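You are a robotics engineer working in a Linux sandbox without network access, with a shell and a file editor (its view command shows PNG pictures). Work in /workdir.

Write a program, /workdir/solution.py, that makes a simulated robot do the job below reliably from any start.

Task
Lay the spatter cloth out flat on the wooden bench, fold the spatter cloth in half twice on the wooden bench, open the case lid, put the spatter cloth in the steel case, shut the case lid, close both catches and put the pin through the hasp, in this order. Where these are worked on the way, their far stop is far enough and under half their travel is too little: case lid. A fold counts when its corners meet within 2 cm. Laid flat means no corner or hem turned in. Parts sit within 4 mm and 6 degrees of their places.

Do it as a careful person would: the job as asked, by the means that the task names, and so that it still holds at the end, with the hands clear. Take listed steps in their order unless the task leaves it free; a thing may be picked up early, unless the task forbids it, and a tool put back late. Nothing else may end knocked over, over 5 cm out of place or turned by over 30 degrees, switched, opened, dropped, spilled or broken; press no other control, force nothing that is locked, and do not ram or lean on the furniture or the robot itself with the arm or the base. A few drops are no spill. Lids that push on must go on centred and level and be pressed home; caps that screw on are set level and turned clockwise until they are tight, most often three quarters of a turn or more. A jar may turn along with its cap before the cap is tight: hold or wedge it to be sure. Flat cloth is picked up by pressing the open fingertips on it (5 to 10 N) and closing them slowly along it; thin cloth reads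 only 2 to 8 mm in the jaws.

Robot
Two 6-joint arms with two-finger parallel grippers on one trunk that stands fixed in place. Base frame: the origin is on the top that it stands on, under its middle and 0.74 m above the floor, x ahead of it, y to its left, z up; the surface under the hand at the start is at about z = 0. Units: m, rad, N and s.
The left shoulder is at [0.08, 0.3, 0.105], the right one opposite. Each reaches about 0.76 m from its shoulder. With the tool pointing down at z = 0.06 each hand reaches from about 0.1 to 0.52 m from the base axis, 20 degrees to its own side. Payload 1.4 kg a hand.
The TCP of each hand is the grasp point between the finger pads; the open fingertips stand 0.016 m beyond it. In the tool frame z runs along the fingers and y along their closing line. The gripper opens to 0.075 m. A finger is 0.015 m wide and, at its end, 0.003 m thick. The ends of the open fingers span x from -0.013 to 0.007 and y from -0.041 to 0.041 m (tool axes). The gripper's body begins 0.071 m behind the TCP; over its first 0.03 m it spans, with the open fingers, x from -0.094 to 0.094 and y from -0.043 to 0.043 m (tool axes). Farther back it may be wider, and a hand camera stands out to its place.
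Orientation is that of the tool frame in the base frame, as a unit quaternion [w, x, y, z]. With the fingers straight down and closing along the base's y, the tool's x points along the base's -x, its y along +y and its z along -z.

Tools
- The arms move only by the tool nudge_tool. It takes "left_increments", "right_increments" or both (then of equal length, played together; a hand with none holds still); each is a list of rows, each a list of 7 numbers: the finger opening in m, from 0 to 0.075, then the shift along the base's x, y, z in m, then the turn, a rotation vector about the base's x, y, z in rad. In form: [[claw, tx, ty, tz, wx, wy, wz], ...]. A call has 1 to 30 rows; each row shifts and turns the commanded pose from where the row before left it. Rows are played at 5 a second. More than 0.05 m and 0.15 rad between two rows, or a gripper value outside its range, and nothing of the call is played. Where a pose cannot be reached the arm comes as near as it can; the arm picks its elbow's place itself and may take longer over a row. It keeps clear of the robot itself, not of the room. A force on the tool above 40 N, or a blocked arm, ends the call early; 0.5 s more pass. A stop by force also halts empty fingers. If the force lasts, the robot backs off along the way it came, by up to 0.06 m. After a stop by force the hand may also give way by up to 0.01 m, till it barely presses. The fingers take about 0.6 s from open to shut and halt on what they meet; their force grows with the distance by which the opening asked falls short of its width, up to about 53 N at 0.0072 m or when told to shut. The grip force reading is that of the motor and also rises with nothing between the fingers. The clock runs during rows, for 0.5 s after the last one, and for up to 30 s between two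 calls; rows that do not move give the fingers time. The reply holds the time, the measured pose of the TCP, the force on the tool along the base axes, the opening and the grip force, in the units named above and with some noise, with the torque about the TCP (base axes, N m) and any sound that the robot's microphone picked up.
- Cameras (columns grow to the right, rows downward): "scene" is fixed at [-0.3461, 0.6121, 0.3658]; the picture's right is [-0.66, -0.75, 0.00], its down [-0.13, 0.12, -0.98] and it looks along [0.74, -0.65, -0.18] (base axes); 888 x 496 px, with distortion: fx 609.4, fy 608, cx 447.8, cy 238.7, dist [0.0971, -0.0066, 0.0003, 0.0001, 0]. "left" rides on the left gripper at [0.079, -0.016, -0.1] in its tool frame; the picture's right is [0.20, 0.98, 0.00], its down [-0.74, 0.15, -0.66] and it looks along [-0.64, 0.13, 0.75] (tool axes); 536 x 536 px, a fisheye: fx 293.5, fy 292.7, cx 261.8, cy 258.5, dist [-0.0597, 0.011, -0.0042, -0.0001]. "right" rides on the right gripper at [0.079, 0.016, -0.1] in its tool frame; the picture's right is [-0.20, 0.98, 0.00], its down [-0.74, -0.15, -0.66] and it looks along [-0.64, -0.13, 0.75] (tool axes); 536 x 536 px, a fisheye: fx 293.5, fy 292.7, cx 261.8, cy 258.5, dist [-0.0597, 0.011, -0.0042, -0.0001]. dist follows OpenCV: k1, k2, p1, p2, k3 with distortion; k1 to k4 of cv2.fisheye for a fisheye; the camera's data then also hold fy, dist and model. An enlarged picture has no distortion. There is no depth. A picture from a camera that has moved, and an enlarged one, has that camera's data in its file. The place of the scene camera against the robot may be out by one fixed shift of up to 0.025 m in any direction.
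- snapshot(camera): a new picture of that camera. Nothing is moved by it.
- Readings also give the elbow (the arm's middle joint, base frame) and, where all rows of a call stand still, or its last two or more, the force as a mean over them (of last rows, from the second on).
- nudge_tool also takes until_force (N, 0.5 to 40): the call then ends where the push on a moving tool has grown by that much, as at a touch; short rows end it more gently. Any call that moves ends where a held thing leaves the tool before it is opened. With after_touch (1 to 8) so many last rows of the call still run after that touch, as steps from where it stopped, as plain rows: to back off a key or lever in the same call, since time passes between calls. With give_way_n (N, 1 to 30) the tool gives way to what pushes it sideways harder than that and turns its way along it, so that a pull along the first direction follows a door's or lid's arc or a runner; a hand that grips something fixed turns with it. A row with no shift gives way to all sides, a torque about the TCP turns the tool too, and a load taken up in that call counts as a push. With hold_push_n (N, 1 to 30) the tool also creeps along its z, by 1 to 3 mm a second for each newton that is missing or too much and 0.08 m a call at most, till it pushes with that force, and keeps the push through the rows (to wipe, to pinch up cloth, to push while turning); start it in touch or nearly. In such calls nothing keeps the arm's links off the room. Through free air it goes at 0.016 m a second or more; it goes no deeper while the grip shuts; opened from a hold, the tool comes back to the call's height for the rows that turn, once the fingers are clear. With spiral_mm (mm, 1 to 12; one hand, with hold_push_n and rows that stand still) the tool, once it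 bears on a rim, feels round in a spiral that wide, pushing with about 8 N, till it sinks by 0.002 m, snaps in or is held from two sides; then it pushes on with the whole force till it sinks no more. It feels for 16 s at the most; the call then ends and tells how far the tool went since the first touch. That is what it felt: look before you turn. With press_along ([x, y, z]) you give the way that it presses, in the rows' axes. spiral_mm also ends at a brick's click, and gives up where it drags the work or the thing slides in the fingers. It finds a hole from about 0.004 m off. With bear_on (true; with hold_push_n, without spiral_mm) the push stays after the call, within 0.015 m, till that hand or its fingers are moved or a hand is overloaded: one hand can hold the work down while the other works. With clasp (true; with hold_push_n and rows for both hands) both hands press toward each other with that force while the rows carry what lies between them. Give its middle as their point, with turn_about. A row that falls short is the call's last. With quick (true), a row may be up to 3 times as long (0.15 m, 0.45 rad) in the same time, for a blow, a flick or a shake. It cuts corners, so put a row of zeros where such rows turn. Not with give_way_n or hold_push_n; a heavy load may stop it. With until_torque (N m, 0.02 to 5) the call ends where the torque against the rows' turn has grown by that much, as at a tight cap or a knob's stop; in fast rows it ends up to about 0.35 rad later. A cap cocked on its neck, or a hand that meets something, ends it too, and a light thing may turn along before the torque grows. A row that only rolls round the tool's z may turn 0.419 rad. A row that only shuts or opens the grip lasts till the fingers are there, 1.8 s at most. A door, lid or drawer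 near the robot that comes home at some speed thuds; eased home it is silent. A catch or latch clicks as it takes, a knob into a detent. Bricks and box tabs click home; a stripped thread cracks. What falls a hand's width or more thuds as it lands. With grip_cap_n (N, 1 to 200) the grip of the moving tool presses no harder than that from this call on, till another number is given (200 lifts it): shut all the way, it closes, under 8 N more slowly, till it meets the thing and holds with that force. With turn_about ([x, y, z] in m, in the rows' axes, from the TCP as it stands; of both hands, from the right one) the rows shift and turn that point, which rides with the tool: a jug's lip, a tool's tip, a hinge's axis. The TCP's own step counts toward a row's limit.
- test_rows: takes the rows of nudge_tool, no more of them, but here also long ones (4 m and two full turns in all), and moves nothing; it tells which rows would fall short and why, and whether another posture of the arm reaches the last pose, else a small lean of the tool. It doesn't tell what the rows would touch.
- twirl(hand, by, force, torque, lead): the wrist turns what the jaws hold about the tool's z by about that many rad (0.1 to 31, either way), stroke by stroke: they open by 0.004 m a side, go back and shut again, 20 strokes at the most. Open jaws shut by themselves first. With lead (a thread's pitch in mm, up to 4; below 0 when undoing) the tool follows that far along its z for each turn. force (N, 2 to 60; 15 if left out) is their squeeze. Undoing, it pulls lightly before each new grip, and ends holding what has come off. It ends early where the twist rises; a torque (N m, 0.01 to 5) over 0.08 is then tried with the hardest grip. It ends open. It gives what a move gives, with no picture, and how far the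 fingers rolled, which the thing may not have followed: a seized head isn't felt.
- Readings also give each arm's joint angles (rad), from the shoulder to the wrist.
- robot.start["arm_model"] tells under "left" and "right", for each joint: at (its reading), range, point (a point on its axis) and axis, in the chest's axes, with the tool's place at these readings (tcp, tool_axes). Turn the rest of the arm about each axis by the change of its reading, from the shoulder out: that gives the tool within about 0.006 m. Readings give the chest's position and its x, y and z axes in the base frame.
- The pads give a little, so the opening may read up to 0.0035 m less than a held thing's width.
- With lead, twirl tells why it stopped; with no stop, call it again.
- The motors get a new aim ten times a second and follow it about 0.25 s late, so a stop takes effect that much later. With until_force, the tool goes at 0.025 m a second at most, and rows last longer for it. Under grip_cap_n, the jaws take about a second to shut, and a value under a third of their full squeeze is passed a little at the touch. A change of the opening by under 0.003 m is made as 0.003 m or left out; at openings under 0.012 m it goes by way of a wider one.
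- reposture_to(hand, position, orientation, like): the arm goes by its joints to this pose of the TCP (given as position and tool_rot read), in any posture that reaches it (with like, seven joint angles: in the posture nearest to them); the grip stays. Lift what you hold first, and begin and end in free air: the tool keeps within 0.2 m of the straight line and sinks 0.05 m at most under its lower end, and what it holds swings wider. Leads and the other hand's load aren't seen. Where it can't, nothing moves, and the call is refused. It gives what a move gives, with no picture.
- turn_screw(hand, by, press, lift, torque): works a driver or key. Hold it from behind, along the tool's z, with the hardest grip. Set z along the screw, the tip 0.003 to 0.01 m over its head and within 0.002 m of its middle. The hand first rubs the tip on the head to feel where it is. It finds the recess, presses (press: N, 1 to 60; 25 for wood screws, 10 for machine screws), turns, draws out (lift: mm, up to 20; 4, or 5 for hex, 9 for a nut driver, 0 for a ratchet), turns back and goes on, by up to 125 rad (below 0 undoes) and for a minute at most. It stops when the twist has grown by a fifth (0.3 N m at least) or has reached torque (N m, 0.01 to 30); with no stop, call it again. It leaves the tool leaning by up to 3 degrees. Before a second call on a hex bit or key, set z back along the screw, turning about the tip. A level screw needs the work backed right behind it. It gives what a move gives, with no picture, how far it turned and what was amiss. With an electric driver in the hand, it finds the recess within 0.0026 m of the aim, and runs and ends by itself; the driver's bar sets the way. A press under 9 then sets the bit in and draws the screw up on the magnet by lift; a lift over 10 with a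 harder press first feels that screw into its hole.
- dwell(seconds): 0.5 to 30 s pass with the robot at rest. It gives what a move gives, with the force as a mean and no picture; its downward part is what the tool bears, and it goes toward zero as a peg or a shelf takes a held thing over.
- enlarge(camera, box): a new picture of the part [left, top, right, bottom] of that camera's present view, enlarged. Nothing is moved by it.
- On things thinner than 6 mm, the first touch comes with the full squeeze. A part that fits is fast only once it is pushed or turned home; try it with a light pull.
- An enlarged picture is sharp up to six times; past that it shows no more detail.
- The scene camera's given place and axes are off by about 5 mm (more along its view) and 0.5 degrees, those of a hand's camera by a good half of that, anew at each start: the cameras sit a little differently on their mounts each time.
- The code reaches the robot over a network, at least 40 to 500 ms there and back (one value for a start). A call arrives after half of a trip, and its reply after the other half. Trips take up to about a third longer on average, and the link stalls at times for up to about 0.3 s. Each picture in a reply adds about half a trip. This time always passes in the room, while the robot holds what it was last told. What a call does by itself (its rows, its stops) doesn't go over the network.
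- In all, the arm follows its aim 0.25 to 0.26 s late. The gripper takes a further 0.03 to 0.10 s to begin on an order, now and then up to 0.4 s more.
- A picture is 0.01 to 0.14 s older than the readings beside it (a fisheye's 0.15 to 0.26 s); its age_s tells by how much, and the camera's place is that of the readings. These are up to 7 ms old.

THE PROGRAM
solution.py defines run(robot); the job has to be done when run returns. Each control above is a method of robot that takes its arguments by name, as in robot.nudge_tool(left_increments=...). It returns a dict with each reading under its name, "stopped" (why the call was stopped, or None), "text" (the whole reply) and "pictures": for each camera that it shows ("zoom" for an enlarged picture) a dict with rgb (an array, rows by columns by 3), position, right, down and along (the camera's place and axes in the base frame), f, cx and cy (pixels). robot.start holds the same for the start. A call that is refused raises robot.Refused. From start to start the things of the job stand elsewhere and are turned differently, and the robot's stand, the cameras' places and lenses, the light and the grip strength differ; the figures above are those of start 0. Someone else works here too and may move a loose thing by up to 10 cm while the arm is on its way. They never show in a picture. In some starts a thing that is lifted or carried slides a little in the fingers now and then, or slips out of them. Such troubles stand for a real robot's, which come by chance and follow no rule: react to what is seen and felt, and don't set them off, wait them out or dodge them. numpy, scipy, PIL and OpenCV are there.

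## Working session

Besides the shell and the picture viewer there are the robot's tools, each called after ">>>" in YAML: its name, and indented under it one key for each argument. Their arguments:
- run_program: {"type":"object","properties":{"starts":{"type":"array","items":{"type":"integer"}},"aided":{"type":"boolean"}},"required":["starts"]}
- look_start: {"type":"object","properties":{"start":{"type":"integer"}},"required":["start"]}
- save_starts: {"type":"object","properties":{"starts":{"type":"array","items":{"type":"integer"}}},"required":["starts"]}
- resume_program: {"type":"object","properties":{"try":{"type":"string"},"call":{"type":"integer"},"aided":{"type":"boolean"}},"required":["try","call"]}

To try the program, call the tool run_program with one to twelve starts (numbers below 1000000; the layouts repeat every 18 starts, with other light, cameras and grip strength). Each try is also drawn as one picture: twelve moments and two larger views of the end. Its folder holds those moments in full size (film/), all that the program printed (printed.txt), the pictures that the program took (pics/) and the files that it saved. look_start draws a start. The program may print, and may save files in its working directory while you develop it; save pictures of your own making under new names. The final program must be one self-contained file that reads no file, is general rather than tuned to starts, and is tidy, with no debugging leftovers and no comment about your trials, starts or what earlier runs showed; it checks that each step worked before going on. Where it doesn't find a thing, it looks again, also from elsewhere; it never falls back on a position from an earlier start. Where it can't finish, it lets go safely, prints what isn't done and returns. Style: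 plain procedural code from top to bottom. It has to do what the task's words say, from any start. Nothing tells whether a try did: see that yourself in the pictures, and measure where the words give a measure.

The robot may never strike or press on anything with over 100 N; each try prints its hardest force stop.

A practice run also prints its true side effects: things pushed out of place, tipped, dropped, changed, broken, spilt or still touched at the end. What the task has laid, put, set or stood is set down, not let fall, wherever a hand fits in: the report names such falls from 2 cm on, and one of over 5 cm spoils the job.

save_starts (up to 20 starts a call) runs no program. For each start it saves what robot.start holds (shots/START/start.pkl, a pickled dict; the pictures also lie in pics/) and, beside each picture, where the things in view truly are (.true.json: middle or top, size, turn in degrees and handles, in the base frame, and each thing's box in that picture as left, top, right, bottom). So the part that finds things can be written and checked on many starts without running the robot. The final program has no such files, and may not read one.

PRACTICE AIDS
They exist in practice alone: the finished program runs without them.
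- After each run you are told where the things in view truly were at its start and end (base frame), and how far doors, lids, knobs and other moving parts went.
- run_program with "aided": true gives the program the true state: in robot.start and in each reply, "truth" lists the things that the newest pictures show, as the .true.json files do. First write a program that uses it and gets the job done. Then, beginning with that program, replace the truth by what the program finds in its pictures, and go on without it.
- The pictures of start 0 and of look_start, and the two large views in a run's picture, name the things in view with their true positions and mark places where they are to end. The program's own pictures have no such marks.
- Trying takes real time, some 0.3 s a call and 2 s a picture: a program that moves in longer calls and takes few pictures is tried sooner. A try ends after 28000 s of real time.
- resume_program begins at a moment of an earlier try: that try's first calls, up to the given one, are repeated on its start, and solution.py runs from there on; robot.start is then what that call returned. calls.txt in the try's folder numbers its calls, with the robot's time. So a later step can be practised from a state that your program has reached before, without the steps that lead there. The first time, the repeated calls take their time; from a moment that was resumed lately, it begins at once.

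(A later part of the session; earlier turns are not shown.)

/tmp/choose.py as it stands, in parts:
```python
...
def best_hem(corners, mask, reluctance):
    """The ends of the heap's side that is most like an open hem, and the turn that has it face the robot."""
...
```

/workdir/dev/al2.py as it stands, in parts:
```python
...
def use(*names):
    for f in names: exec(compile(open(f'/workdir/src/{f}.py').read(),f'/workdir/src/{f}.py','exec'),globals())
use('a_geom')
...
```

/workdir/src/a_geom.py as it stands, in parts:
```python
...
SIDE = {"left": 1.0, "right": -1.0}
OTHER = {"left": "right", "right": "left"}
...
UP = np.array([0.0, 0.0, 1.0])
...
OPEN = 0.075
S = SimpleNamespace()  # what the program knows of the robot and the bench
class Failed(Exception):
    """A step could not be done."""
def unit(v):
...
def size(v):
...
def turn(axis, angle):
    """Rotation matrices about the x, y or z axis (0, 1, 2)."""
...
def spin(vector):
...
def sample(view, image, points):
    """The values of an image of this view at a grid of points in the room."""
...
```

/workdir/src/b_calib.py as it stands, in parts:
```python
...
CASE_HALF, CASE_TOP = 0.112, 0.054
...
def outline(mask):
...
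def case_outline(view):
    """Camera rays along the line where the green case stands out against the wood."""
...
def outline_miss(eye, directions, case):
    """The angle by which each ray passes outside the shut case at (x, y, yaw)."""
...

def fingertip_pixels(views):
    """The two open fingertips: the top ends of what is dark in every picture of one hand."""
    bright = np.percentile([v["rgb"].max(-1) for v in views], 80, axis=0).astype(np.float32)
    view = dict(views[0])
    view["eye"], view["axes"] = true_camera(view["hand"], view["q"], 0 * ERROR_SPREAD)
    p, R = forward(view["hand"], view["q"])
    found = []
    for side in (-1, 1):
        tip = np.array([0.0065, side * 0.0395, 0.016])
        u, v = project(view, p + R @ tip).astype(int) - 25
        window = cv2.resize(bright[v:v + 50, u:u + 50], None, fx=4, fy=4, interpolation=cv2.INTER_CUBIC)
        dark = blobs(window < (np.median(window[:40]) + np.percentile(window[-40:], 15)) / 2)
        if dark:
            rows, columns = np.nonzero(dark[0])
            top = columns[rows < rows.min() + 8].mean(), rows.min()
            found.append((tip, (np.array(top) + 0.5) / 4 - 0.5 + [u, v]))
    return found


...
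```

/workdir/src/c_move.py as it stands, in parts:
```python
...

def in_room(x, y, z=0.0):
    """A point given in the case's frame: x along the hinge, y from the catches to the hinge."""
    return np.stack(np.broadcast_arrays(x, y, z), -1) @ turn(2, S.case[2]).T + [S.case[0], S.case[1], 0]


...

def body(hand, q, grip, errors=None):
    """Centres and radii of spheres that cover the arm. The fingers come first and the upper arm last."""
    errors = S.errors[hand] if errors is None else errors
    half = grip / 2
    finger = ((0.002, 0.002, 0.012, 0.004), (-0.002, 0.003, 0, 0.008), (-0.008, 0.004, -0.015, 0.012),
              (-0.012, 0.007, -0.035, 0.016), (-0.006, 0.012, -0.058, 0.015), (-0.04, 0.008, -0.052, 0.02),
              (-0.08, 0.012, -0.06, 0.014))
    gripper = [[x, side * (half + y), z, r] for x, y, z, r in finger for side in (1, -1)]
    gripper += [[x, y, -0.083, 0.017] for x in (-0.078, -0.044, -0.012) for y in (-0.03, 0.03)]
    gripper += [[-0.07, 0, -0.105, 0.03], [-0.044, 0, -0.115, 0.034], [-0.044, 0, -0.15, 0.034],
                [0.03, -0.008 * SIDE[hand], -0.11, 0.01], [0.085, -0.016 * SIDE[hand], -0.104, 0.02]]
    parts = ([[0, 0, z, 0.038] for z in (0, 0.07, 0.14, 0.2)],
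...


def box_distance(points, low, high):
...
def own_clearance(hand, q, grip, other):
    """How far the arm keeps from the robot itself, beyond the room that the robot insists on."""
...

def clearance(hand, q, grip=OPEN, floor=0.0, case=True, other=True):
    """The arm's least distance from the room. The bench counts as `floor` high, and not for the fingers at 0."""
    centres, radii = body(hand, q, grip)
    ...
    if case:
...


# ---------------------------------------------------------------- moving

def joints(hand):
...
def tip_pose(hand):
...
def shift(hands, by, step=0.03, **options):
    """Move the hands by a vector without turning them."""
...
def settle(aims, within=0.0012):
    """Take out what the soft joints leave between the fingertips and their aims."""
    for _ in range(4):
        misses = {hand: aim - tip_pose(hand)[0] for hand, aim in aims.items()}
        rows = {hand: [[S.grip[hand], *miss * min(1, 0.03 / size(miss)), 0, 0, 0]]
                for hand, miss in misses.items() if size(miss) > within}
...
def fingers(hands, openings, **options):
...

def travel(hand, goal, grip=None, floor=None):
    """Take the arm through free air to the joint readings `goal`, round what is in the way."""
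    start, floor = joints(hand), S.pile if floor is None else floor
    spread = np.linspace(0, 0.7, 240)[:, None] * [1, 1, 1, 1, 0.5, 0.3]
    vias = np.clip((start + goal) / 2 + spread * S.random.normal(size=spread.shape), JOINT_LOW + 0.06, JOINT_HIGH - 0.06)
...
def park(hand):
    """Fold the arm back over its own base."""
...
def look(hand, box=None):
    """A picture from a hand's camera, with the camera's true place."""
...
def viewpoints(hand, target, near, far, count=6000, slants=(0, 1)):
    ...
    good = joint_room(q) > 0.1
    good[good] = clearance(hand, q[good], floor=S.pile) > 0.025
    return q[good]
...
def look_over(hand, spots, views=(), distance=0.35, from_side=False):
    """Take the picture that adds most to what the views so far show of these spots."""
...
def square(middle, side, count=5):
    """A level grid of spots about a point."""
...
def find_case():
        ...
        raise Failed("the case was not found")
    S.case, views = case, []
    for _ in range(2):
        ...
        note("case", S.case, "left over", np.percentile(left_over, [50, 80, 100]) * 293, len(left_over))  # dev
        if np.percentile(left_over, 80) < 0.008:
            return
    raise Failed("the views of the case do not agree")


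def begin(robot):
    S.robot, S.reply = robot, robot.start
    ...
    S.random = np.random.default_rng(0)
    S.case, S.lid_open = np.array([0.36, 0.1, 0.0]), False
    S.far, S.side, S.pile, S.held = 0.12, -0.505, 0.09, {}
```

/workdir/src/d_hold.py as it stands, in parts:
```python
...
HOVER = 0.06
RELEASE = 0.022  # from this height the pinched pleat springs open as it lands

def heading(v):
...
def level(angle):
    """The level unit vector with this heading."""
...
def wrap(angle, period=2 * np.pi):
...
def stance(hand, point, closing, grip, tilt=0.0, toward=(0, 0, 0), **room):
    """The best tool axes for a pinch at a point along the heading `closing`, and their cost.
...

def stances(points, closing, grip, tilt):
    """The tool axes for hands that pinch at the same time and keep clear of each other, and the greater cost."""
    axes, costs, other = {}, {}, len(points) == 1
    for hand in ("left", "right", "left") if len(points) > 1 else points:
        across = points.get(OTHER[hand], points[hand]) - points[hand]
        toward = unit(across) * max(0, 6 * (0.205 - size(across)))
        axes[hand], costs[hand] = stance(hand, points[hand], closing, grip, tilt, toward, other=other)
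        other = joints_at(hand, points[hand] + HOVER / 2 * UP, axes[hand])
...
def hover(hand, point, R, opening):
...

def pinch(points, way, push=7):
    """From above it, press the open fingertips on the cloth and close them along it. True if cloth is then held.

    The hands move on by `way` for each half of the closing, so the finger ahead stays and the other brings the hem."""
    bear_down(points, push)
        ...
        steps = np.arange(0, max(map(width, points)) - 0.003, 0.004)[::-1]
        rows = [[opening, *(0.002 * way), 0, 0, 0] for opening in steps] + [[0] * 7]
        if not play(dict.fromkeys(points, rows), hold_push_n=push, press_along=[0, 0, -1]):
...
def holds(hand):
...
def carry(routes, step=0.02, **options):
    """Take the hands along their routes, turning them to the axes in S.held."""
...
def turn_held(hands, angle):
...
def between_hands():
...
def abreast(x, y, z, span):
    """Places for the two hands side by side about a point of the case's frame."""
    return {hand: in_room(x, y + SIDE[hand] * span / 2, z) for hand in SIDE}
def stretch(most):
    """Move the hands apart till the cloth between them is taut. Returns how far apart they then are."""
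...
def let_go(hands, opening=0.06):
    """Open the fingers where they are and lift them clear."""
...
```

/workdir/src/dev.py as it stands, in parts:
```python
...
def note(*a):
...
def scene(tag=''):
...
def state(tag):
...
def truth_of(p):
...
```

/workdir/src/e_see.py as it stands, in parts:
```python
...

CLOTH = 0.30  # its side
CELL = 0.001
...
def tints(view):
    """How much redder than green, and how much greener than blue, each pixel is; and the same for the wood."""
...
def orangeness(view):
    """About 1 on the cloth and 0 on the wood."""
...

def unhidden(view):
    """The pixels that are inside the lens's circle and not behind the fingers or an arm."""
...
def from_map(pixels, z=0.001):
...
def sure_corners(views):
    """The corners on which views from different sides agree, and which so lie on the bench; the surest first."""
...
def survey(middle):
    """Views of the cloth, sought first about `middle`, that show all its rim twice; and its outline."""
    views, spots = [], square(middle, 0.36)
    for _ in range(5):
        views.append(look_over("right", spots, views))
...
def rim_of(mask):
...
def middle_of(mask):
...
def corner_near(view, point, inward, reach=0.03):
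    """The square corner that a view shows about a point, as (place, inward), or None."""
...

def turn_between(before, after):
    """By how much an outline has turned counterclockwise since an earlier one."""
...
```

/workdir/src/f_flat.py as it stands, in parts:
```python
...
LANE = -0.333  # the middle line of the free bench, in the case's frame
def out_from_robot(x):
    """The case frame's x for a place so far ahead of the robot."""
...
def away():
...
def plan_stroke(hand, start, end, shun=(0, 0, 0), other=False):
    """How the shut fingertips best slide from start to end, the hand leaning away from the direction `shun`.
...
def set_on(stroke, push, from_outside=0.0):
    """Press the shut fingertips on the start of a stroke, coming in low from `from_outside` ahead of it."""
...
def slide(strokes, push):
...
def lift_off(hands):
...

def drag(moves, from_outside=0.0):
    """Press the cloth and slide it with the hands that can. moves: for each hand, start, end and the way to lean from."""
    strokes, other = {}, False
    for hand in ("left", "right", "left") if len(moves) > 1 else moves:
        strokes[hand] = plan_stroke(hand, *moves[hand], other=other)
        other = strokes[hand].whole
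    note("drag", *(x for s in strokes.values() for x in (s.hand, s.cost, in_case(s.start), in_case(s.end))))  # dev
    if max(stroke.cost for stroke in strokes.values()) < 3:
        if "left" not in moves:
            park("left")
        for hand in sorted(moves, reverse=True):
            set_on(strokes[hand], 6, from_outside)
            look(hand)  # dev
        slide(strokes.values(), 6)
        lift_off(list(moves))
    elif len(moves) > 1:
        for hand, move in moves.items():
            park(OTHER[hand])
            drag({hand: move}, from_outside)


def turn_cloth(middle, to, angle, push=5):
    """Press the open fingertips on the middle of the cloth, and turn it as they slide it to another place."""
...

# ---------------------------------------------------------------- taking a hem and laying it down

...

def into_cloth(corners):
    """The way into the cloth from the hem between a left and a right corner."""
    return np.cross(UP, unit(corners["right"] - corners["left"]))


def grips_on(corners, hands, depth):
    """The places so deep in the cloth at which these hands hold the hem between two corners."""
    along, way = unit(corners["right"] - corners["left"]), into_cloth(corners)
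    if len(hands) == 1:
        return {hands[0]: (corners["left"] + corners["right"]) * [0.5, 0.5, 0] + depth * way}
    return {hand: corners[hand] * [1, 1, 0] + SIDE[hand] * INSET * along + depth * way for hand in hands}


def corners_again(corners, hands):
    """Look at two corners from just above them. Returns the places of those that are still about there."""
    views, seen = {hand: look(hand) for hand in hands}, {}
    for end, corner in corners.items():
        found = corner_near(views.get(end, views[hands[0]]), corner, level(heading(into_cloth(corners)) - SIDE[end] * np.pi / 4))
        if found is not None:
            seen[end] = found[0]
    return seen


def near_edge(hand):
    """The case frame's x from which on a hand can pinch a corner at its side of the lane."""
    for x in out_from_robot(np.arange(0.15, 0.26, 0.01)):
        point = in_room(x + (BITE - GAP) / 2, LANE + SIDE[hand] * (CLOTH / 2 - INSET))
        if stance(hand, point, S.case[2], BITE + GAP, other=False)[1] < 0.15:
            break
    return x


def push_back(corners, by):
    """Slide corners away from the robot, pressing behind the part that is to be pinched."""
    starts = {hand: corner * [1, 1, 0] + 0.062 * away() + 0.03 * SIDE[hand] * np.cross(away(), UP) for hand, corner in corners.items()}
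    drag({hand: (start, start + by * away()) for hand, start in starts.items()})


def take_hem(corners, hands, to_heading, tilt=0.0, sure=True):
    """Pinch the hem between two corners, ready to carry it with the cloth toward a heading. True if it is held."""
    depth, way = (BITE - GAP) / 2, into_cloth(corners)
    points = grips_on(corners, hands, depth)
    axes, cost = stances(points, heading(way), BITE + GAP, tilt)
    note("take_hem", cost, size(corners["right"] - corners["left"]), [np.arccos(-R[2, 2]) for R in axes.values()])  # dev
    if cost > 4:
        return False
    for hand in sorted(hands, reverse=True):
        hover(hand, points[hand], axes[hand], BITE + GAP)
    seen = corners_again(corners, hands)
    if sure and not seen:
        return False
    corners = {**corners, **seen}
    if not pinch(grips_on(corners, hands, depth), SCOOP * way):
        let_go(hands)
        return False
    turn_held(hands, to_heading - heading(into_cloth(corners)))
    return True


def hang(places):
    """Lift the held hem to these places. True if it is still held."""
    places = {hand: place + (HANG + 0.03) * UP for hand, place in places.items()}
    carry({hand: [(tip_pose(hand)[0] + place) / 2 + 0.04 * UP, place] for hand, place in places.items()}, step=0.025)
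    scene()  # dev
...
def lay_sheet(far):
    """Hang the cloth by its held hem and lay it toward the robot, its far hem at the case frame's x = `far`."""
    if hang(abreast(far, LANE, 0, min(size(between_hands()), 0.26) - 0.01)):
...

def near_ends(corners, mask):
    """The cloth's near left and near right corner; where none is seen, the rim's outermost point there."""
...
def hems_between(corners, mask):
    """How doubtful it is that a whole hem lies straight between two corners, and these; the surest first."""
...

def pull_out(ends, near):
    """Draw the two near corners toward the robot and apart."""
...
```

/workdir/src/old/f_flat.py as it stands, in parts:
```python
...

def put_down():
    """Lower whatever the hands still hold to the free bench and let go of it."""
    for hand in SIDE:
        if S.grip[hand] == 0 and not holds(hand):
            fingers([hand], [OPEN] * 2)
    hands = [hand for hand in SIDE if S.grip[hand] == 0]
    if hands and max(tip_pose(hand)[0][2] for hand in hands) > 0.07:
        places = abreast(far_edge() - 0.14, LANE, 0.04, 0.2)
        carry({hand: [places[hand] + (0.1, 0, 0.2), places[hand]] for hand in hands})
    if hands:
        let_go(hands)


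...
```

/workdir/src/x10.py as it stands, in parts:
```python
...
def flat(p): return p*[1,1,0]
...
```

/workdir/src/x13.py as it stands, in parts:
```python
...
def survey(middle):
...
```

```bash
cd /workdir; mkdir -p src/old/s026; cp src/*.py src/old/s026/; rm src/x8.py src/x9.py src/x10.py src/x11.py src/x12.py src/x13.py src/x14.py src/x15.py
python3 - <<'E'
import re
def sub(f,pairs):
    s=open(f).read()
    for a,b in pairs:
        assert a in s,(f,a)
        s=s.replace(a,b)
    open(f,'w').write(s)
for f in ('d_hold','e_see','f_flat'):
    s=open(f'src/{f}.py').read()
    s=s.replace('in_room','at_bench').replace('in_case','in_bench').replace('S.case','S.bench').replace("the case's frame","the bench's frame").replace("the case frame's","the bench frame's")
    open(f'src/{f}.py','w').write(s)
s=open('src/h_case.py').read().replace('in_room','at_case'); open('src/h_case.py','w').write(s)
s=open('src/c_move.py').read()
a=s.index('def in_room'); b=s.index('def body')
s=s[:a]+'''# The case's frame has x along the hinge and y from the catches to the hinge. The bench's frame is the case's as it
# is first found. In it, these bound the free bench:
LEAFLET_X, TRAY_X, TRAY_Y, FIXTURE_Y = 0.12, -0.025, -0.507, 0.2


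def from_frame(frame, x, y, z):
    return np.stack(np.broadcast_arrays(x, y, z), -1) @ turn(2, frame[2]).T + [frame[0], frame[1], 0]


def to_frame(frame, points):
    return (np.asarray(points, float) - [frame[0], frame[1], 0]) @ turn(2, frame[2])


def at_case(x, y, z=0.0):
    return from_frame(S.case, x, y, z)


def at_bench(x, y, z=0.0):
    return from_frame(S.bench, x, y, z)


def in_bench(points):
    return to_frame(S.bench, points)


'''+s[b:]
a=s.index('def clearance'); b=s.index('# ---------------------------------------------------------------- moving')
s=s[:a]+'''def case_boxes():
    """The ring, the catches, and the shut case with its handle or the walls and lid of the open one."""
    boxes = [([-0.14, -0.087], [-0.106, -0.063, 0.056]), ([-0.088, -0.14], [0.088, -0.106, 0.06])]
    boxes += [([x - 0.018, -0.168], [x + 0.018, -0.106, 0.042]) for x in (-0.07, 0.07)]
    if not S.lid_open:
        return boxes + [([-0.112, -0.115], [0.112, 0.12, 0.056]), ([-0.052, -0.072], [0.052, -0.058, 0.088])]
    boxes += [([x - 0.003, -0.115], [x + 0.003, 0.115, 0.05]) for x in (-0.109, 0.109)]
    boxes += [([-0.112, y], [0.112, 0.19, z]) for y, z in ((0.106, 0.09), (0.115, 0.16), (0.13, 0.29))]
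    return boxes + [([-0.112, -0.115], [0.112, -0.106, 0.05])]


def clearance(hand, q, grip=OPEN, floor=0.0, case=True, other=True):
    """The arm's least distance from the room. The bench counts as `floor` high, and not for the fingers at 0."""
    centres, radii = body(hand, q, grip)
    local, radii = in_bench(centres[..., :-4, :]), radii[:-4]
    bench = local[..., 2] - floor
    if floor == 0:
        bench[..., :8] = 1
    boxes = [([-1, -2], [TRAY_X, TRAY_Y, 0.012]), ([-1, -2], [TRAY_X, TRAY_Y - 0.02, 0.045]), ([-1, FIXTURE_Y], [1, 2, 0.075])]
    gaps = [bench, 0.866 * (LEAFLET_X - local[..., 0]) + 0.5 * local[..., 2]]
    gaps += [box_distance(local, [*low, -1], high) for low, high in boxes]
    if case:
        local = to_frame(S.case, centres[..., :-4, :])
        gaps += [box_distance(local, [*low, -1], high) for low, high in case_boxes()]
    return np.nan_to_num(np.minimum((np.min(gaps, 0) - radii).min(-1), own_clearance(hand, q, grip, other)), nan=-1.0)


'''+s[b:]
s=s.replace('in_room','at_case')
open('src/c_move.py','w').write(s)
sub('src/c_move.py',[
('''    for _ in range(4):
        misses''','''    for gain in (1, 0.8, 0.6, 0.5):
        misses'''),
('*miss * min(1, 0.03 / size(miss))','*miss * min(gain, 0.03 / size(miss))'),
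('    S.case, views = case, []','    S.case, S.bench, views = case, case, []'),
('''        if np.percentile(left_over, 80) < 0.008:
            return
''','''        if np.percentile(left_over, 80) < 0.008:
            S.bench = S.case
            return
'''),
('''def begin(robot):''','''def locate_case(hand):
    """Look where the case now stands. True if its outline is that of the shut case."""
    park(OTHER[hand])
    views, rim = [], at_case(*np.meshgrid(*[np.linspace(-CASE_HALF, CASE_HALF, 3)] * 2), CASE_TOP / 2)
    for count in range(1, 5):
        views.append(look_over(hand, rim, views, 0.3))
        lines = [(view["eye"], case_outline(view) @ view["axes"].T) for view in views]
        if count == 1 or sum(len(line) for _, line in lines) < 120:
            continue
        case = S.case
        for scale in (0.04, 0.01, 0.003):
            fit = least_squares(outline_misses, case, x_scale=[0.02, 0.02, 0.05], loss="cauchy", f_scale=scale, args=(lines,))
            case = fit.x
        note("locate", case - S.case, np.percentile(abs(fit.fun), [50, 70, 90]), len(fit.fun), D.truth["steel case"]["centre"], D.truth["steel case"]["yaw"])  # dev
        if np.percentile(abs(fit.fun), 70) < 0.008:
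            S.case = case
            return True
    return False


def begin(robot):'''),
('''    S.case, S.lid_open = np.array([0.36, 0.1, 0.0]), False
    S.far, S.side, S.pile, S.held = 0.12, -0.505, 0.09, {}''','''    S.case = S.bench = np.array([0.36, 0.1, 0.0])
    S.lid_open, S.held, S.pin = False, {}, None'''),
('''def travel(hand, goal, grip=None, floor=None):''','''def travel(hand, goal, grip=None, floor=PILE):'''),
('''    start, floor = joints(hand), S.pile if floor is None else floor
''','''    start = joints(hand)
'''),
('floor=S.pile','floor=PILE'),
('-0.507, 0.2\n','-0.507, 0.2\nPILE = 0.09  # what lies loose on the bench is no higher\n'),
])
sub('src/b_calib.py',[('''def fingertip_pixels''','''def outline_misses(case, lines):
    return np.concatenate([outline_miss(eye, directions, case) for eye, directions in lines])


def fingertip_pixels''')])
sub('src/d_hold.py',[
('RELEASE = 0.022','RELEASE = 0.029'),
('def stances(points, closing, grip, tilt):','def stances(points, closings, grip, tilt):'),
('''    axes, costs, other = {}, {}, len(points) == 1
    for hand in ("left", "right", "left") if len(points) > 1 else points:
        across = points.get(OTHER[hand], points[hand]) - points[hand]''','''    axes, costs, other = {}, {}, False
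    for hand in ("left", "right", "left"):
        across = points[OTHER[hand]] - points[hand]'''),
('stance(hand, points[hand], closing, grip','stance(hand, points[hand], closings[hand], grip'),
('def pinch(points, way, push=7):','def pinch(points, scoop=0 * UP, push=7):'),
('''The hands move on by `way` for each half of the closing, so the finger ahead stays and the other brings the hem."""''','''With `scoop`, the way into the cloth, the finger ahead stays and the other brings it the top layer alone."""'''),
('(0.002 * way)','(0.002 * scoop)'),
])
s=open('src/d_hold.py').read()
s+='''

def put_down():
    """Lower what the hands hold till it rests on something, and let go of it."""
    for hand in SIDE:
        if S.grip[hand] == 0 and holds(hand):
            shift([hand], -max(tip_pose(hand)[0][2] - 0.02, 0.001) * UP, 0.02, until_force=8)
    for hand in SIDE:
        fingers([hand], [max(S.grip[hand], 0.04)] * 2, grip_cap_n=200)
        if tip_pose(hand)[0][2] < 0.15:
            shift([hand], 0.07 * UP)
'''
open('src/d_hold.py','w').write(s)

s=open('src/e_see.py').read()
s=s.replace('''def unhidden(view):''','''def wooden(view):
    red, yellow = tints(view)
    return (abs(red) < 0.1) & (abs(yellow) < 0.17) & (orangeness(view) < 0.5)


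def unhidden(view):''')
s=s.replace('''def turn_between(''','''def into_cloth(corners):
    """The way into the cloth from the hem between a left and a right corner."""
    return np.cross(UP, unit(corners["right"] - corners["left"]) * [1, 1, 0])


def end_in(views, corners, reach=0.04):
    """Fit a square end as broad as these corners are apart to the bare wood that the views show round it.

    Returns its corners, and how far inside it the wood reaches on average."""
    middle, breadth = (corners["left"] + corners["right"]) / 2, size(corners["right"] - corners["left"])
    ahead, aside = np.arange(-reach, reach + 0.02, CELL), np.arange(-breadth / 2 - reach, breadth / 2 + reach, CELL)
    layers = [(view, wooden(view) * clear, (orangeness(view) > 0.5) * clear) for view in views for clear in [unhidden(view)]]
    count, fits = int(breadth / CELL), []
    for angle in np.arange(-0.25, 0.251, 0.01):
        way = level(heading(into_cloth(corners)) + angle)
        patch = middle + ahead[:, None, None] * way + aside[:, None] * np.cross(way, UP)
        wood = np.max([sample(view, bare, patch) for view, bare, _ in layers], 0)
        cloth = np.max([sample(view, orange, patch) for view, _, orange in layers], 0) * (1 - wood)
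        wood_in, cloth_in = (cells[::-1].cumsum(0)[::-1].cumsum(1) for cells in (wood, cloth))
        wood_in, cloth_in = (cells[:, count:] - cells[:, :-count] for cells in (wood_in, cloth_in))
        cost = 2 * wood_in + cloth.sum() - cloth_in
        i, j = np.unravel_index(np.argmin(cost), cost.shape)
        ends = {"left": patch[i, j] - CELL / 2 * way, "right": patch[i, j + count] - CELL / 2 * way}
        fits.append((cost[i, j], ends, wood_in[i, j] / count * CELL if cloth_in[i, j] > 8 * count else 1))
    return min(fits, key=lambda fit: fit[0])[1:]


def bundle(mask):
    """The least rectangle round an outline: its corners from the near left one counterclockwise, and its sides."""
    box = from_map(cv2.boxPoints(cv2.minAreaRect(outline(mask))))
    box = box[np.argsort((heading(box - box.mean(0)) - S.bench[2] - np.pi / 2) % (2 * np.pi))]
    return box, size(box[[1, 3]] - box[0])


def spread_of(mask):
    """The share of the whole cloth's area that an outline covers."""
    return mask.sum() * (CELL / CLOTH) ** 2


def turn_between(''')
s=s.replace('CLOTH = 0.30  # its side','CLOTH = 0.303  # its side')
s=s.replace('''    views, spots = [], square(middle, 0.36)
''','''    park("left")
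    views, spots = [], square(middle, 0.36)
''')
open('src/e_see.py','w').write(s)

s=open('src/f_flat.py').read()
a=s.index('def drag('); b=s.index('def turn_cloth')
s=s[:a]+'''def drag(moves, from_outside=0.0):
    """Press the cloth and slide it, with both hands at once if they can. moves: for each hand, start and end."""
    strokes, other = {}, False
    for hand in ("left", "right", "left") if len(moves) > 1 else moves:
        strokes[hand] = plan_stroke(hand, *moves[hand], other=other)
        other = strokes[hand].whole
    turns = [list(strokes.values())]
    if max(stroke.cost for stroke in turns[0]) > 3:
        turns = [[min((plan_stroke(hand, *move) for hand in SIDE), key=lambda stroke: stroke.cost)] for move in moves.values()]
    for strokes in turns:
        note("drag", *(x for s in strokes for x in (s.hand, s.cost, in_bench(s.start), in_bench(s.end))))  # dev
        if max(stroke.cost for stroke in strokes) <= 3:
            if len(strokes) == 1:
                park(OTHER[strokes[0].hand])
            for stroke in strokes[::-1]:
                set_on(stroke, 6, from_outside)
            slide(strokes, 6)
            lift_off([stroke.hand for stroke in strokes])


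'''+s[b:]
a=s.index('# ---------------------------------------------------------------- taking a hem')
b=s.index('def near_ends'); c=s.index('def pull_out')
s=s[:a]+'''def near_edge(hand):
    """The bench frame's x from which on a hand can pinch a corner at its side of the lane."""
    for x in out_from_robot(np.arange(0.15, 0.26, 0.01)):
        point = grip_place(hand, at_bench(x, LANE + SIDE[hand] * CLOTH / 2), S.bench[2])
        if stance(hand, point, S.bench[2], BITE + GAP, other=False)[1] < 0.15:
            break
    return x


def push_back(corners):
    """Slide corners that lie too near the robot away from it. True if there were any."""
    short = {hand: S.near[hand] - in_bench(corner)[0] for hand, corner in corners.items()}
    if max(short.values()) < 0.01:
        return False
    starts = {hand: corner * [1, 1, 0] + 0.062 * away() + 0.03 * SIDE[hand] * np.cross(away(), UP)
              for hand, corner in corners.items() if short[hand] > -0.01}
    drag({hand: (start, start + (max(short.values()) + 0.012) * away()) for hand, start in starts.items()})
    return True


# ---------------------------------------------------------------- taking a hem and laying it down

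INSET = 0.018  # from a corner to the grip, along the hem
BITE, GAP = 0.038, 0.012  # from the hem to the finger on the cloth, and to the finger on the bench
TUCK = 0.031  # how far the hem springs out from the fingertips when they open
HANG = 0.273  # how far the cloth hangs below them


def grip_place(hand, corner, way):
    """Where a hand pinches a corner, closing along the heading `way` into the cloth."""
    return corner * [1, 1, 0] + (BITE - GAP) / 2 * level(way) + INSET * level(way - SIDE[hand] * np.pi / 2)


def is_bare(view, point):
    spots = square(point, 0.01)[None]
    return sample(view, wooden(view) * unhidden(view), spots).mean() > 0.7


def take_corners(ends, tilt=0.0, scoop=False):
    """Pinch two corners, each across its own hem as far as the arms allow. True if both are held."""
    square_on = heading(into_cloth({hand: end["point"] for hand, end in ends.items()}))
    for share in (1, 0.6, 0.3, 0):
        ways = {hand: square_on + share * wrap(heading(end["inward"]) + SIDE[hand] * np.pi / 4 - square_on)
                for hand, end in ends.items()}
        points = {hand: grip_place(hand, end["point"], ways[hand]) for hand, end in ends.items()}
        axes, cost = stances(points, ways, BITE + GAP, tilt)
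        if cost < 2:
            break
    note("take", cost, share, wrap(ways["left"] - square_on), wrap(ways["right"] - square_on))  # dev
    if cost > 4:
        return False
    for hand in ("right", "left"):
        hover(hand, points[hand], axes[hand], BITE + GAP)
    for hand, end in ends.items():
        view = look(hand)
        seen = corner_near(view, end["point"], end["inward"])
        if seen is not None:
            points[hand] = grip_place(hand, seen[0], ways[hand])
        elif is_bare(view, end["point"] + 0.03 * end["inward"]):
            return False
    if not pinch(points, scoop * level(square_on)):
        let_go(SIDE)
        return False
    for hand in SIDE:
        turn_held([hand], S.bench[2] - ways[hand])
    return True


def hang(x):
    """Lift the held hem over the lane and draw it taut. Returns the places on the bench under the hands."""
    span = min(size(between_hands()), 0.26) - 0.01
    places = abreast(x, LANE, HANG + 0.03, span)
    carry({hand: [(tip_pose(hand)[0] + place) / 2 + 0.04 * UP, place] for hand, place in places.items()}, step=0.025)
    if all(map(holds, SIDE)):
        span = stretch(0.266) - 0.004
    scene()  # dev
    return abreast(x, LANE, 0, span)


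def draw(places, way, path, within=0.002, **options):
    """Take the hands through steps (ahead, height) from their places on the bench, and settle them at the last."""
    routes = {hand: [place + ahead * way + z * UP for ahead, z in path] for hand, place in places.items()}
    carry(routes, **options)
    settle({hand: route[-1] for hand, route in routes.items()}, within)


def lay_sheet():
    """Hang the cloth by its held hem and lay it down toward the robot."""
    reach = out_from_robot(0.45 + 0.2 * max(S.bench[1] - 0.095, 0))
    places = hang(min(LEAFLET_X - 0.015, S.near["right"] + CLOTH, reach))
    draw(places, -away(), [(-0.02, HANG + 0.01)], 0.006)
    draw(places, -away(), [(-0.01, HANG - 0.016), (0.03, HANG - 0.04), (0.13, HANG - 0.11), (0.21, 0.072), (HANG, RELEASE)])
    let_go(SIDE)


def lay_lower_half():
    """Hang the cloth by its held hem and lay its lower half down away from the robot. Returns the start's places."""
    places = hang(min(out_from_robot(0.27), LEAFLET_X - 0.19))
    draw(places, away(), [(-0.008, HANG + 0.015)], 0.004)
    path = [(0.007, HANG - 0.014), (0.045, 0.235), (0.12, 0.18), (0.2, 0.095), (0.15, 0.088), (0.1, 0.075)]
    draw(places, away(), path, 0.006)
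    return places


def swap_hems():
    """Lay the held cloth down so that its other hem lies nearest."""
    draw(lay_lower_half(), away(), [(0.085, RELEASE)], 0.006)
    let_go(SIDE)


# ---------------------------------------------------------------- laying the cloth flat

'''+s[b:c]+'''def best_hem(corners, mask, just_laid):
    """By how much the cloth must turn for the hem that is best to take to face the robot; None if none is seen."""
    options = []
    for doubt, ends in hems_between(corners, mask):
        angle = wrap(S.bench[2] - heading(into_cloth(ends)))
        note("hem", doubt, angle, *map(truth_of, ends.values())) if doubt < 18 else 0  # dev
        if doubt < 14:
            options.append((doubt + 2.5 * abs(np.sin(angle)) + (0.5 if just_laid else -1.5) * np.cos(angle), angle))
    return min(options)[1] if options else None


def pull_out(ends):
    """Draw the two near corners toward the robot and apart."""
    moves = {}
    for hand, end in ends.items():
        start = end["point"] * [1, 1, 0] + (0.014 if end["seen"] and end["rough"] > 0.05 else 0.021) * end["inward"]
        x = in_bench(start)[0]
        x = min(x, np.clip(x - 0.035, S.near[hand] + 0.015, S.near["right"] + 0.035))
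        moves[hand] = start, at_bench(x, LANE + SIDE[hand] * 0.131), end["inward"]
    drag(moves, 0.03)


def is_flat(mask):
    """True if an outline is that of the whole cloth, out to each corner."""
    rim, (box, _) = rim_of(mask), bundle(mask)
    corners = rim[np.argmax(rim @ (box - box.mean(0)).T, 0)]
    sides, diagonals = size(corners - np.roll(corners, 1, 0)), size(corners[:2] - corners[2:])
    note("flat?", spread_of(mask), sides, diagonals)  # dev
    return spread_of(mask) > 0.965 and sides.min() > 0.93 * CLOTH and diagonals.min() > 0.95 * np.sqrt(2) * CLOTH


def lane_middle():
    return at_bench(out_from_robot(0.315), LANE)


def turn_heap(views, mask):
    """Turn the heap so that a corner of it points to the near left or the near right. Returns a new survey."""
    corners = sure_corners(views)
    aim = S.bench[2] + np.pi / 4 - (heading(corners[0]["inward"]) if corners else 0)
    to_turn = 1.7 + wrap(aim - 1.7, np.pi / 2)
    for _ in range(3):
        if to_turn < 0.55:
            break
        turn_cloth(middle_of(mask), lane_middle(), min(1.15 * to_turn, 2.3))
        before, (views, mask) = mask, survey(lane_middle())
        to_turn -= turn_between(before, mask)
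        state("turned"); note("to_turn", to_turn)  # dev
    return views, mask


def take_near_corners(views, mask):
    """Draw out the two corners that lie nearest and pinch them. True if both are held."""
    pulls, tilts = 0, [0, 0, 0.05, -0.03, 0.05]
    while tilts:
        ends = near_ends(sure_corners(views), mask)
        span = size(ends["left"]["point"] - ends["right"]["point"])
        note("ends", span, *(x for e in ends.values() for x in (truth_of(e["point"]), e["doubt"], e["rough"])))  # dev
        if pulls < 2 and (span < 0.27 or max(end["rough"] for end in ends.values()) > 0.07):
            pull_out(ends)
            pulls += 1
        else:
            tilt = tilts.pop(0)
            if (len(tilts) < 2 or not push_back({hand: end["point"] for hand, end in ends.items()})) and take_corners(ends, tilt):
                return True
            pulls -= len(tilts) == 2
        views, mask = survey(middle_of(mask))
        state("near")  # dev
    return False


def lay_flat():
    """Hang the cloth by two corners and lay it down, till it lies flat. Returns a survey of it."""
    just_laid, turns = False, 0
    for attempt in range(14):
        views, mask = survey(lane_middle())
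        state("flat")  # dev
        if is_flat(mask):
            return views, mask
        angle = best_hem(sure_corners(views), mask, just_laid) if attempt else None
        if angle is None and spread_of(mask) < 0.42 and not attempt % 4:
            views, mask = turn_heap(views, mask)
        elif angle is not None and 0.55 < abs(angle) < 2.5 and turns < 3:
            turn_cloth(middle_of(mask), lane_middle(), np.clip(2 * angle, -2.3, 2.3))
            just_laid, turns = False, turns + 1
            continue
        swap = just_laid if angle is None else abs(angle) >= 2.5
        just_laid, turns = False, 0
        try:
            if take_near_corners(views, mask):
                note("SWAP" if swap else "LAY")  # dev
                swap_hems() if swap else lay_sheet()
                just_laid = not swap
        except Failed:
            note("FAILED", traceback.format_exc()[-300:])  # dev
            put_down()
    raise Failed("the cloth does not lie flat")
'''
open('src/f_flat.py','w').write(s)
E
cat > src/g_fold.py <<'E'


# ---------------------------------------------------------------- folding

def near_corners(views, mask):
    """The two near corners of the cloth as it lies flat or folded once."""
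    box = bundle(mask)[0]
    points = end_in(views, {"left": box[0], "right": box[1]}, 0.03)[0]
    way = heading(into_cloth(points))
    return {hand: dict(point=point, inward=level(way - SIDE[hand] * np.pi / 4)) for hand, point in points.items()}


def take_hem(views, mask, scoop):
    """Pinch the near corners of the flat cloth, or with `scoop` of the top layer of the folded one. True if held."""
    for tilt in (0, 0, 0.05, -0.03):
        ends = near_corners(views, mask)
        if (tilt or not push_back({hand: end["point"] for hand, end in ends.items()})) and take_corners(ends, tilt, scoop):
            return True
        views, mask = survey(middle_of(mask))
        state("hem")  # dev
    return False


def fold_first():
    """Lay the lower half of the held cloth on the bench and bring the held hem back onto its end."""
    for _ in range(3):
        places = lay_lower_half()
        middle, span = (places["left"] + places["right"]) / 2, size(places["right"] - places["left"])
        corners = {hand: middle + SIDE[hand] * CLOTH / 2 * np.cross(UP, away()) + 0.001 * UP for hand in SIDE}
        corners, misfit = end_in([look(hand) for hand in SIDE], corners, 0.05)
        way = into_cloth(corners)
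        askew = wrap(heading(way) - S.bench[2])
        note("bottom", misfit, askew, *(x for c in corners.values() for x in (in_bench(c), truth_of(c))))  # dev
        if (misfit < 0.003 and abs(askew) < 0.12) or not all(map(holds, SIDE)):
            break
    along, first = np.cross(way, UP), corners["left"] * [1, 1, 0] + (CLOTH - span) / 2 * np.cross(way, UP)
    places = {"left": first - 0.004 * along, "right": first + (span - 0.004) * along}
    turn_held(SIDE, askew)
    draw(places, way, [(0.06, 0.05), (TUCK + 0.002, RELEASE)], step=0.012)
    for hand in SIDE: look(hand)  # dev
    let_go(SIDE)
    for hand in SIDE: look(hand)  # dev


def is_folded(mask, length):
    """True if an outline is that of the cloth folded evenly to half its breadth and to this length."""
    sides = bundle(mask)[1]
    note("folded?", sides, mask.sum() * CELL ** 2 / sides.prod())  # dev
    even = mask.sum() * CELL ** 2 > 0.87 * sides.prod()
    return even and abs(sides[0] - length - 0.003) < 0.022 and abs(sides[1] - CLOTH / 2 - 0.005) < 0.02


def take_edge(edge, way, bite, tilt, rise=0.0):
    """Pinch all layers at a point of an edge with the right hand. True if cloth is then held."""
    point = edge * [1, 1, 0] + (bite - GAP) / 2 * way + rise * UP
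    R, cost = stance("right", point, heading(way), bite + GAP, tilt)
    note("take_edge", cost, R[:, 2])  # dev
    if cost > 6:
        return False
    hover("right", point, R, bite + GAP)
    if is_bare(look("right"), edge + 0.02 * way):
        return False
    if not pinch({"right": point + 0.003 * UP * 0}):
        let_go(["right"])
    return holds("right") and S.grip["right"] == 0


def fold_second(views, mask, tilt):
    """Take the right end of the strip over onto its left end. False if it was not taken whole."""
    box = bundle(mask)[0]
    right_end = end_in(views, {"left": box[1], "right": box[2]}, 0.03)[0]
    left_end = end_in(views, {"left": box[3], "right": box[0]}, 0.03)[0]
    way = into_cloth(right_end)
    hem = right_end["left"] * [1, 1, 0] + 0.072 * np.cross(way, UP)
    if not take_edge(hem, way, BITE, tilt):
        return False
    draw({"right": hem}, way, [(0.07, 0.058)], 0.006, step=0.012)
    view = look("right")
    band = hem + np.arange(-0.07, 0.05, 0.002)[:, None, None] * np.cross(way, UP) + np.arange(0, 0.012, 0.002)[:, None] * way
    left_behind = sample(view, (orangeness(view) > 0.5) * unhidden(view), band).mean()
    note("left behind", left_behind, sample(view, unhidden(view), band).mean())  # dev
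    if left_behind > 0.6 or not holds("right"):
        draw({"right": hem}, way, [(0.025, RELEASE)], 0.004, step=0.012)
        let_go(["right"], OPEN)
        return False
    draw({"right": hem}, way, [(0.11, 0.09), (0.155, 0.105), (0.2, 0.085)], 0.006, step=0.012)
    views = [look("right"), look_over("left", square((box[0] + box[3]) / 2, 0.14), distance=0.3)]
    left_end, misfit = end_in(views, left_end)
    back = into_cloth(left_end)
    note("left end", misfit, wrap(heading(-back) - heading(way)), in_bench(left_end["right"]), truth_of(left_end["right"]))  # dev
    park("left")
    turn_held(["right"], heading(-back) - heading(way))
    aim = left_end["right"] * [1, 1, 0] + 0.072 * np.cross(UP, back)
    draw({"right": aim}, back, [(0.055, 0.056), (TUCK, RELEASE)], step=0.012)
    look("right")  # dev
    fingers(["right"], [0.012, OPEN / 2, OPEN, OPEN])
    shift(["right"], 0.02 * UP - 0.05 * tip_pose("right")[1][:, 2], 0.015)
    return True


def fold_twice():
    """Lay the cloth flat and fold it twice, anew from where it is not as it should be."""
    for _ in range(4):
        views, mask = lay_flat()
        for scoop in (False, True, True):
            if not take_hem(views, mask, scoop):
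                break
            fold_first()
            views, mask = survey(lane_middle())
            state("fold1")  # dev
            if is_folded(mask, CLOTH):
                break
        for tilt in (0.09, 0.12, 0.06, 0.15):
            if not is_folded(mask, CLOTH):
                break
            fold_second(views, mask, tilt)
            views, mask = survey(middle_of(mask))
            state("fold2")  # dev
        if is_folded(mask, CLOTH / 2):
            return
    raise Failed("the folds are not even")


# ---------------------------------------------------------------- putting the cloth in the case

def lay_in_case(length):
    """Carry the packet, held by its crease, over the open case and lay it on the floor from the hinge on."""
    way, drop = level(S.case[2] - np.pi / 2), length - BITE
    far, upright = {"right": at_case(0, length / 2 + 0.005, 0.004)}, S.held["right"]
    carry({"right": [tip_pose("right")[0] * [1, 1, 0] + (drop + 0.11) * UP]}, step=0.015)
    scene()  # dev
    draw(far, way, [(0.15, drop + 0.11), (0.05, drop + 0.1), (0.005, drop + 0.05), (0, drop + 0.012)], 0.004, step=0.015)
    scene(); look("right")  # dev
    S.held["right"] = spin(0.35 * np.cross(UP, way)) @ upright
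    draw(far, way, [(0.008, drop - 0.012), (0.05, drop - 0.035), (drop - 0.03, 0.05), (drop + 0.004, 0.022)], step=0.012)
    look("right")  # dev
    fingers(["right"], [0.016, 0.035, 0.055, 0.055])
    look("right")  # dev
    shift(["right"], 0.03 * UP - 0.06 * tip_pose("right")[1][:, 2], 0.015)


def lies_in_case():
    """True if views from above show cloth on the case's floor and none on or over its walls."""
    x, y = np.meshgrid(*[np.arange(-0.14, 0.14, 0.002)] * 2)
    ring, views = np.maximum(abs(x), abs(y)), []
    for _ in range(2):
        views.append(look_over("right", square(at_case(0, 0, 0.004), 0.2), views, 0.3))
    orange = np.min([sample(view, (orangeness(view) > 0.5) | (unhidden(view) == 0), at_case(x, y, 0.05)) for view in views], 0)
    seen = np.max([sample(view, unhidden(view), at_case(x, y, 0.05)) for view in views], 0)
    inside, over = ((orange * seen)[where].sum() * 0.002 ** 2 for where in (ring < 0.1, ring > 0.107))
    state("stowed"); note("in case", inside, over)  # dev
    return inside > 0.008 and over < 0.0001


def stow():
    for tilt in (0.14, 0.1, 0.18, 0.14):
        box, sides = bundle(survey(lane_middle())[1])
        crease, way = (box[1] + box[2]) / 2, unit(box[0] - box[1])
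        if take_edge(crease, way, 0.045, tilt, 0.003):
            turn_held(["right"], S.case[2] + np.pi / 2 - heading(way))
            lay_in_case(sides[0])
            if lies_in_case():
                return
    raise Failed("the cloth is not in the case")
E
sed -i 's/ + 0.003 \* UP \* 0}/}/' src/g_fold.py; grep -n "S\.far\|S\.side\|S\.pile" src/*.py
```

```text
(no output)
```

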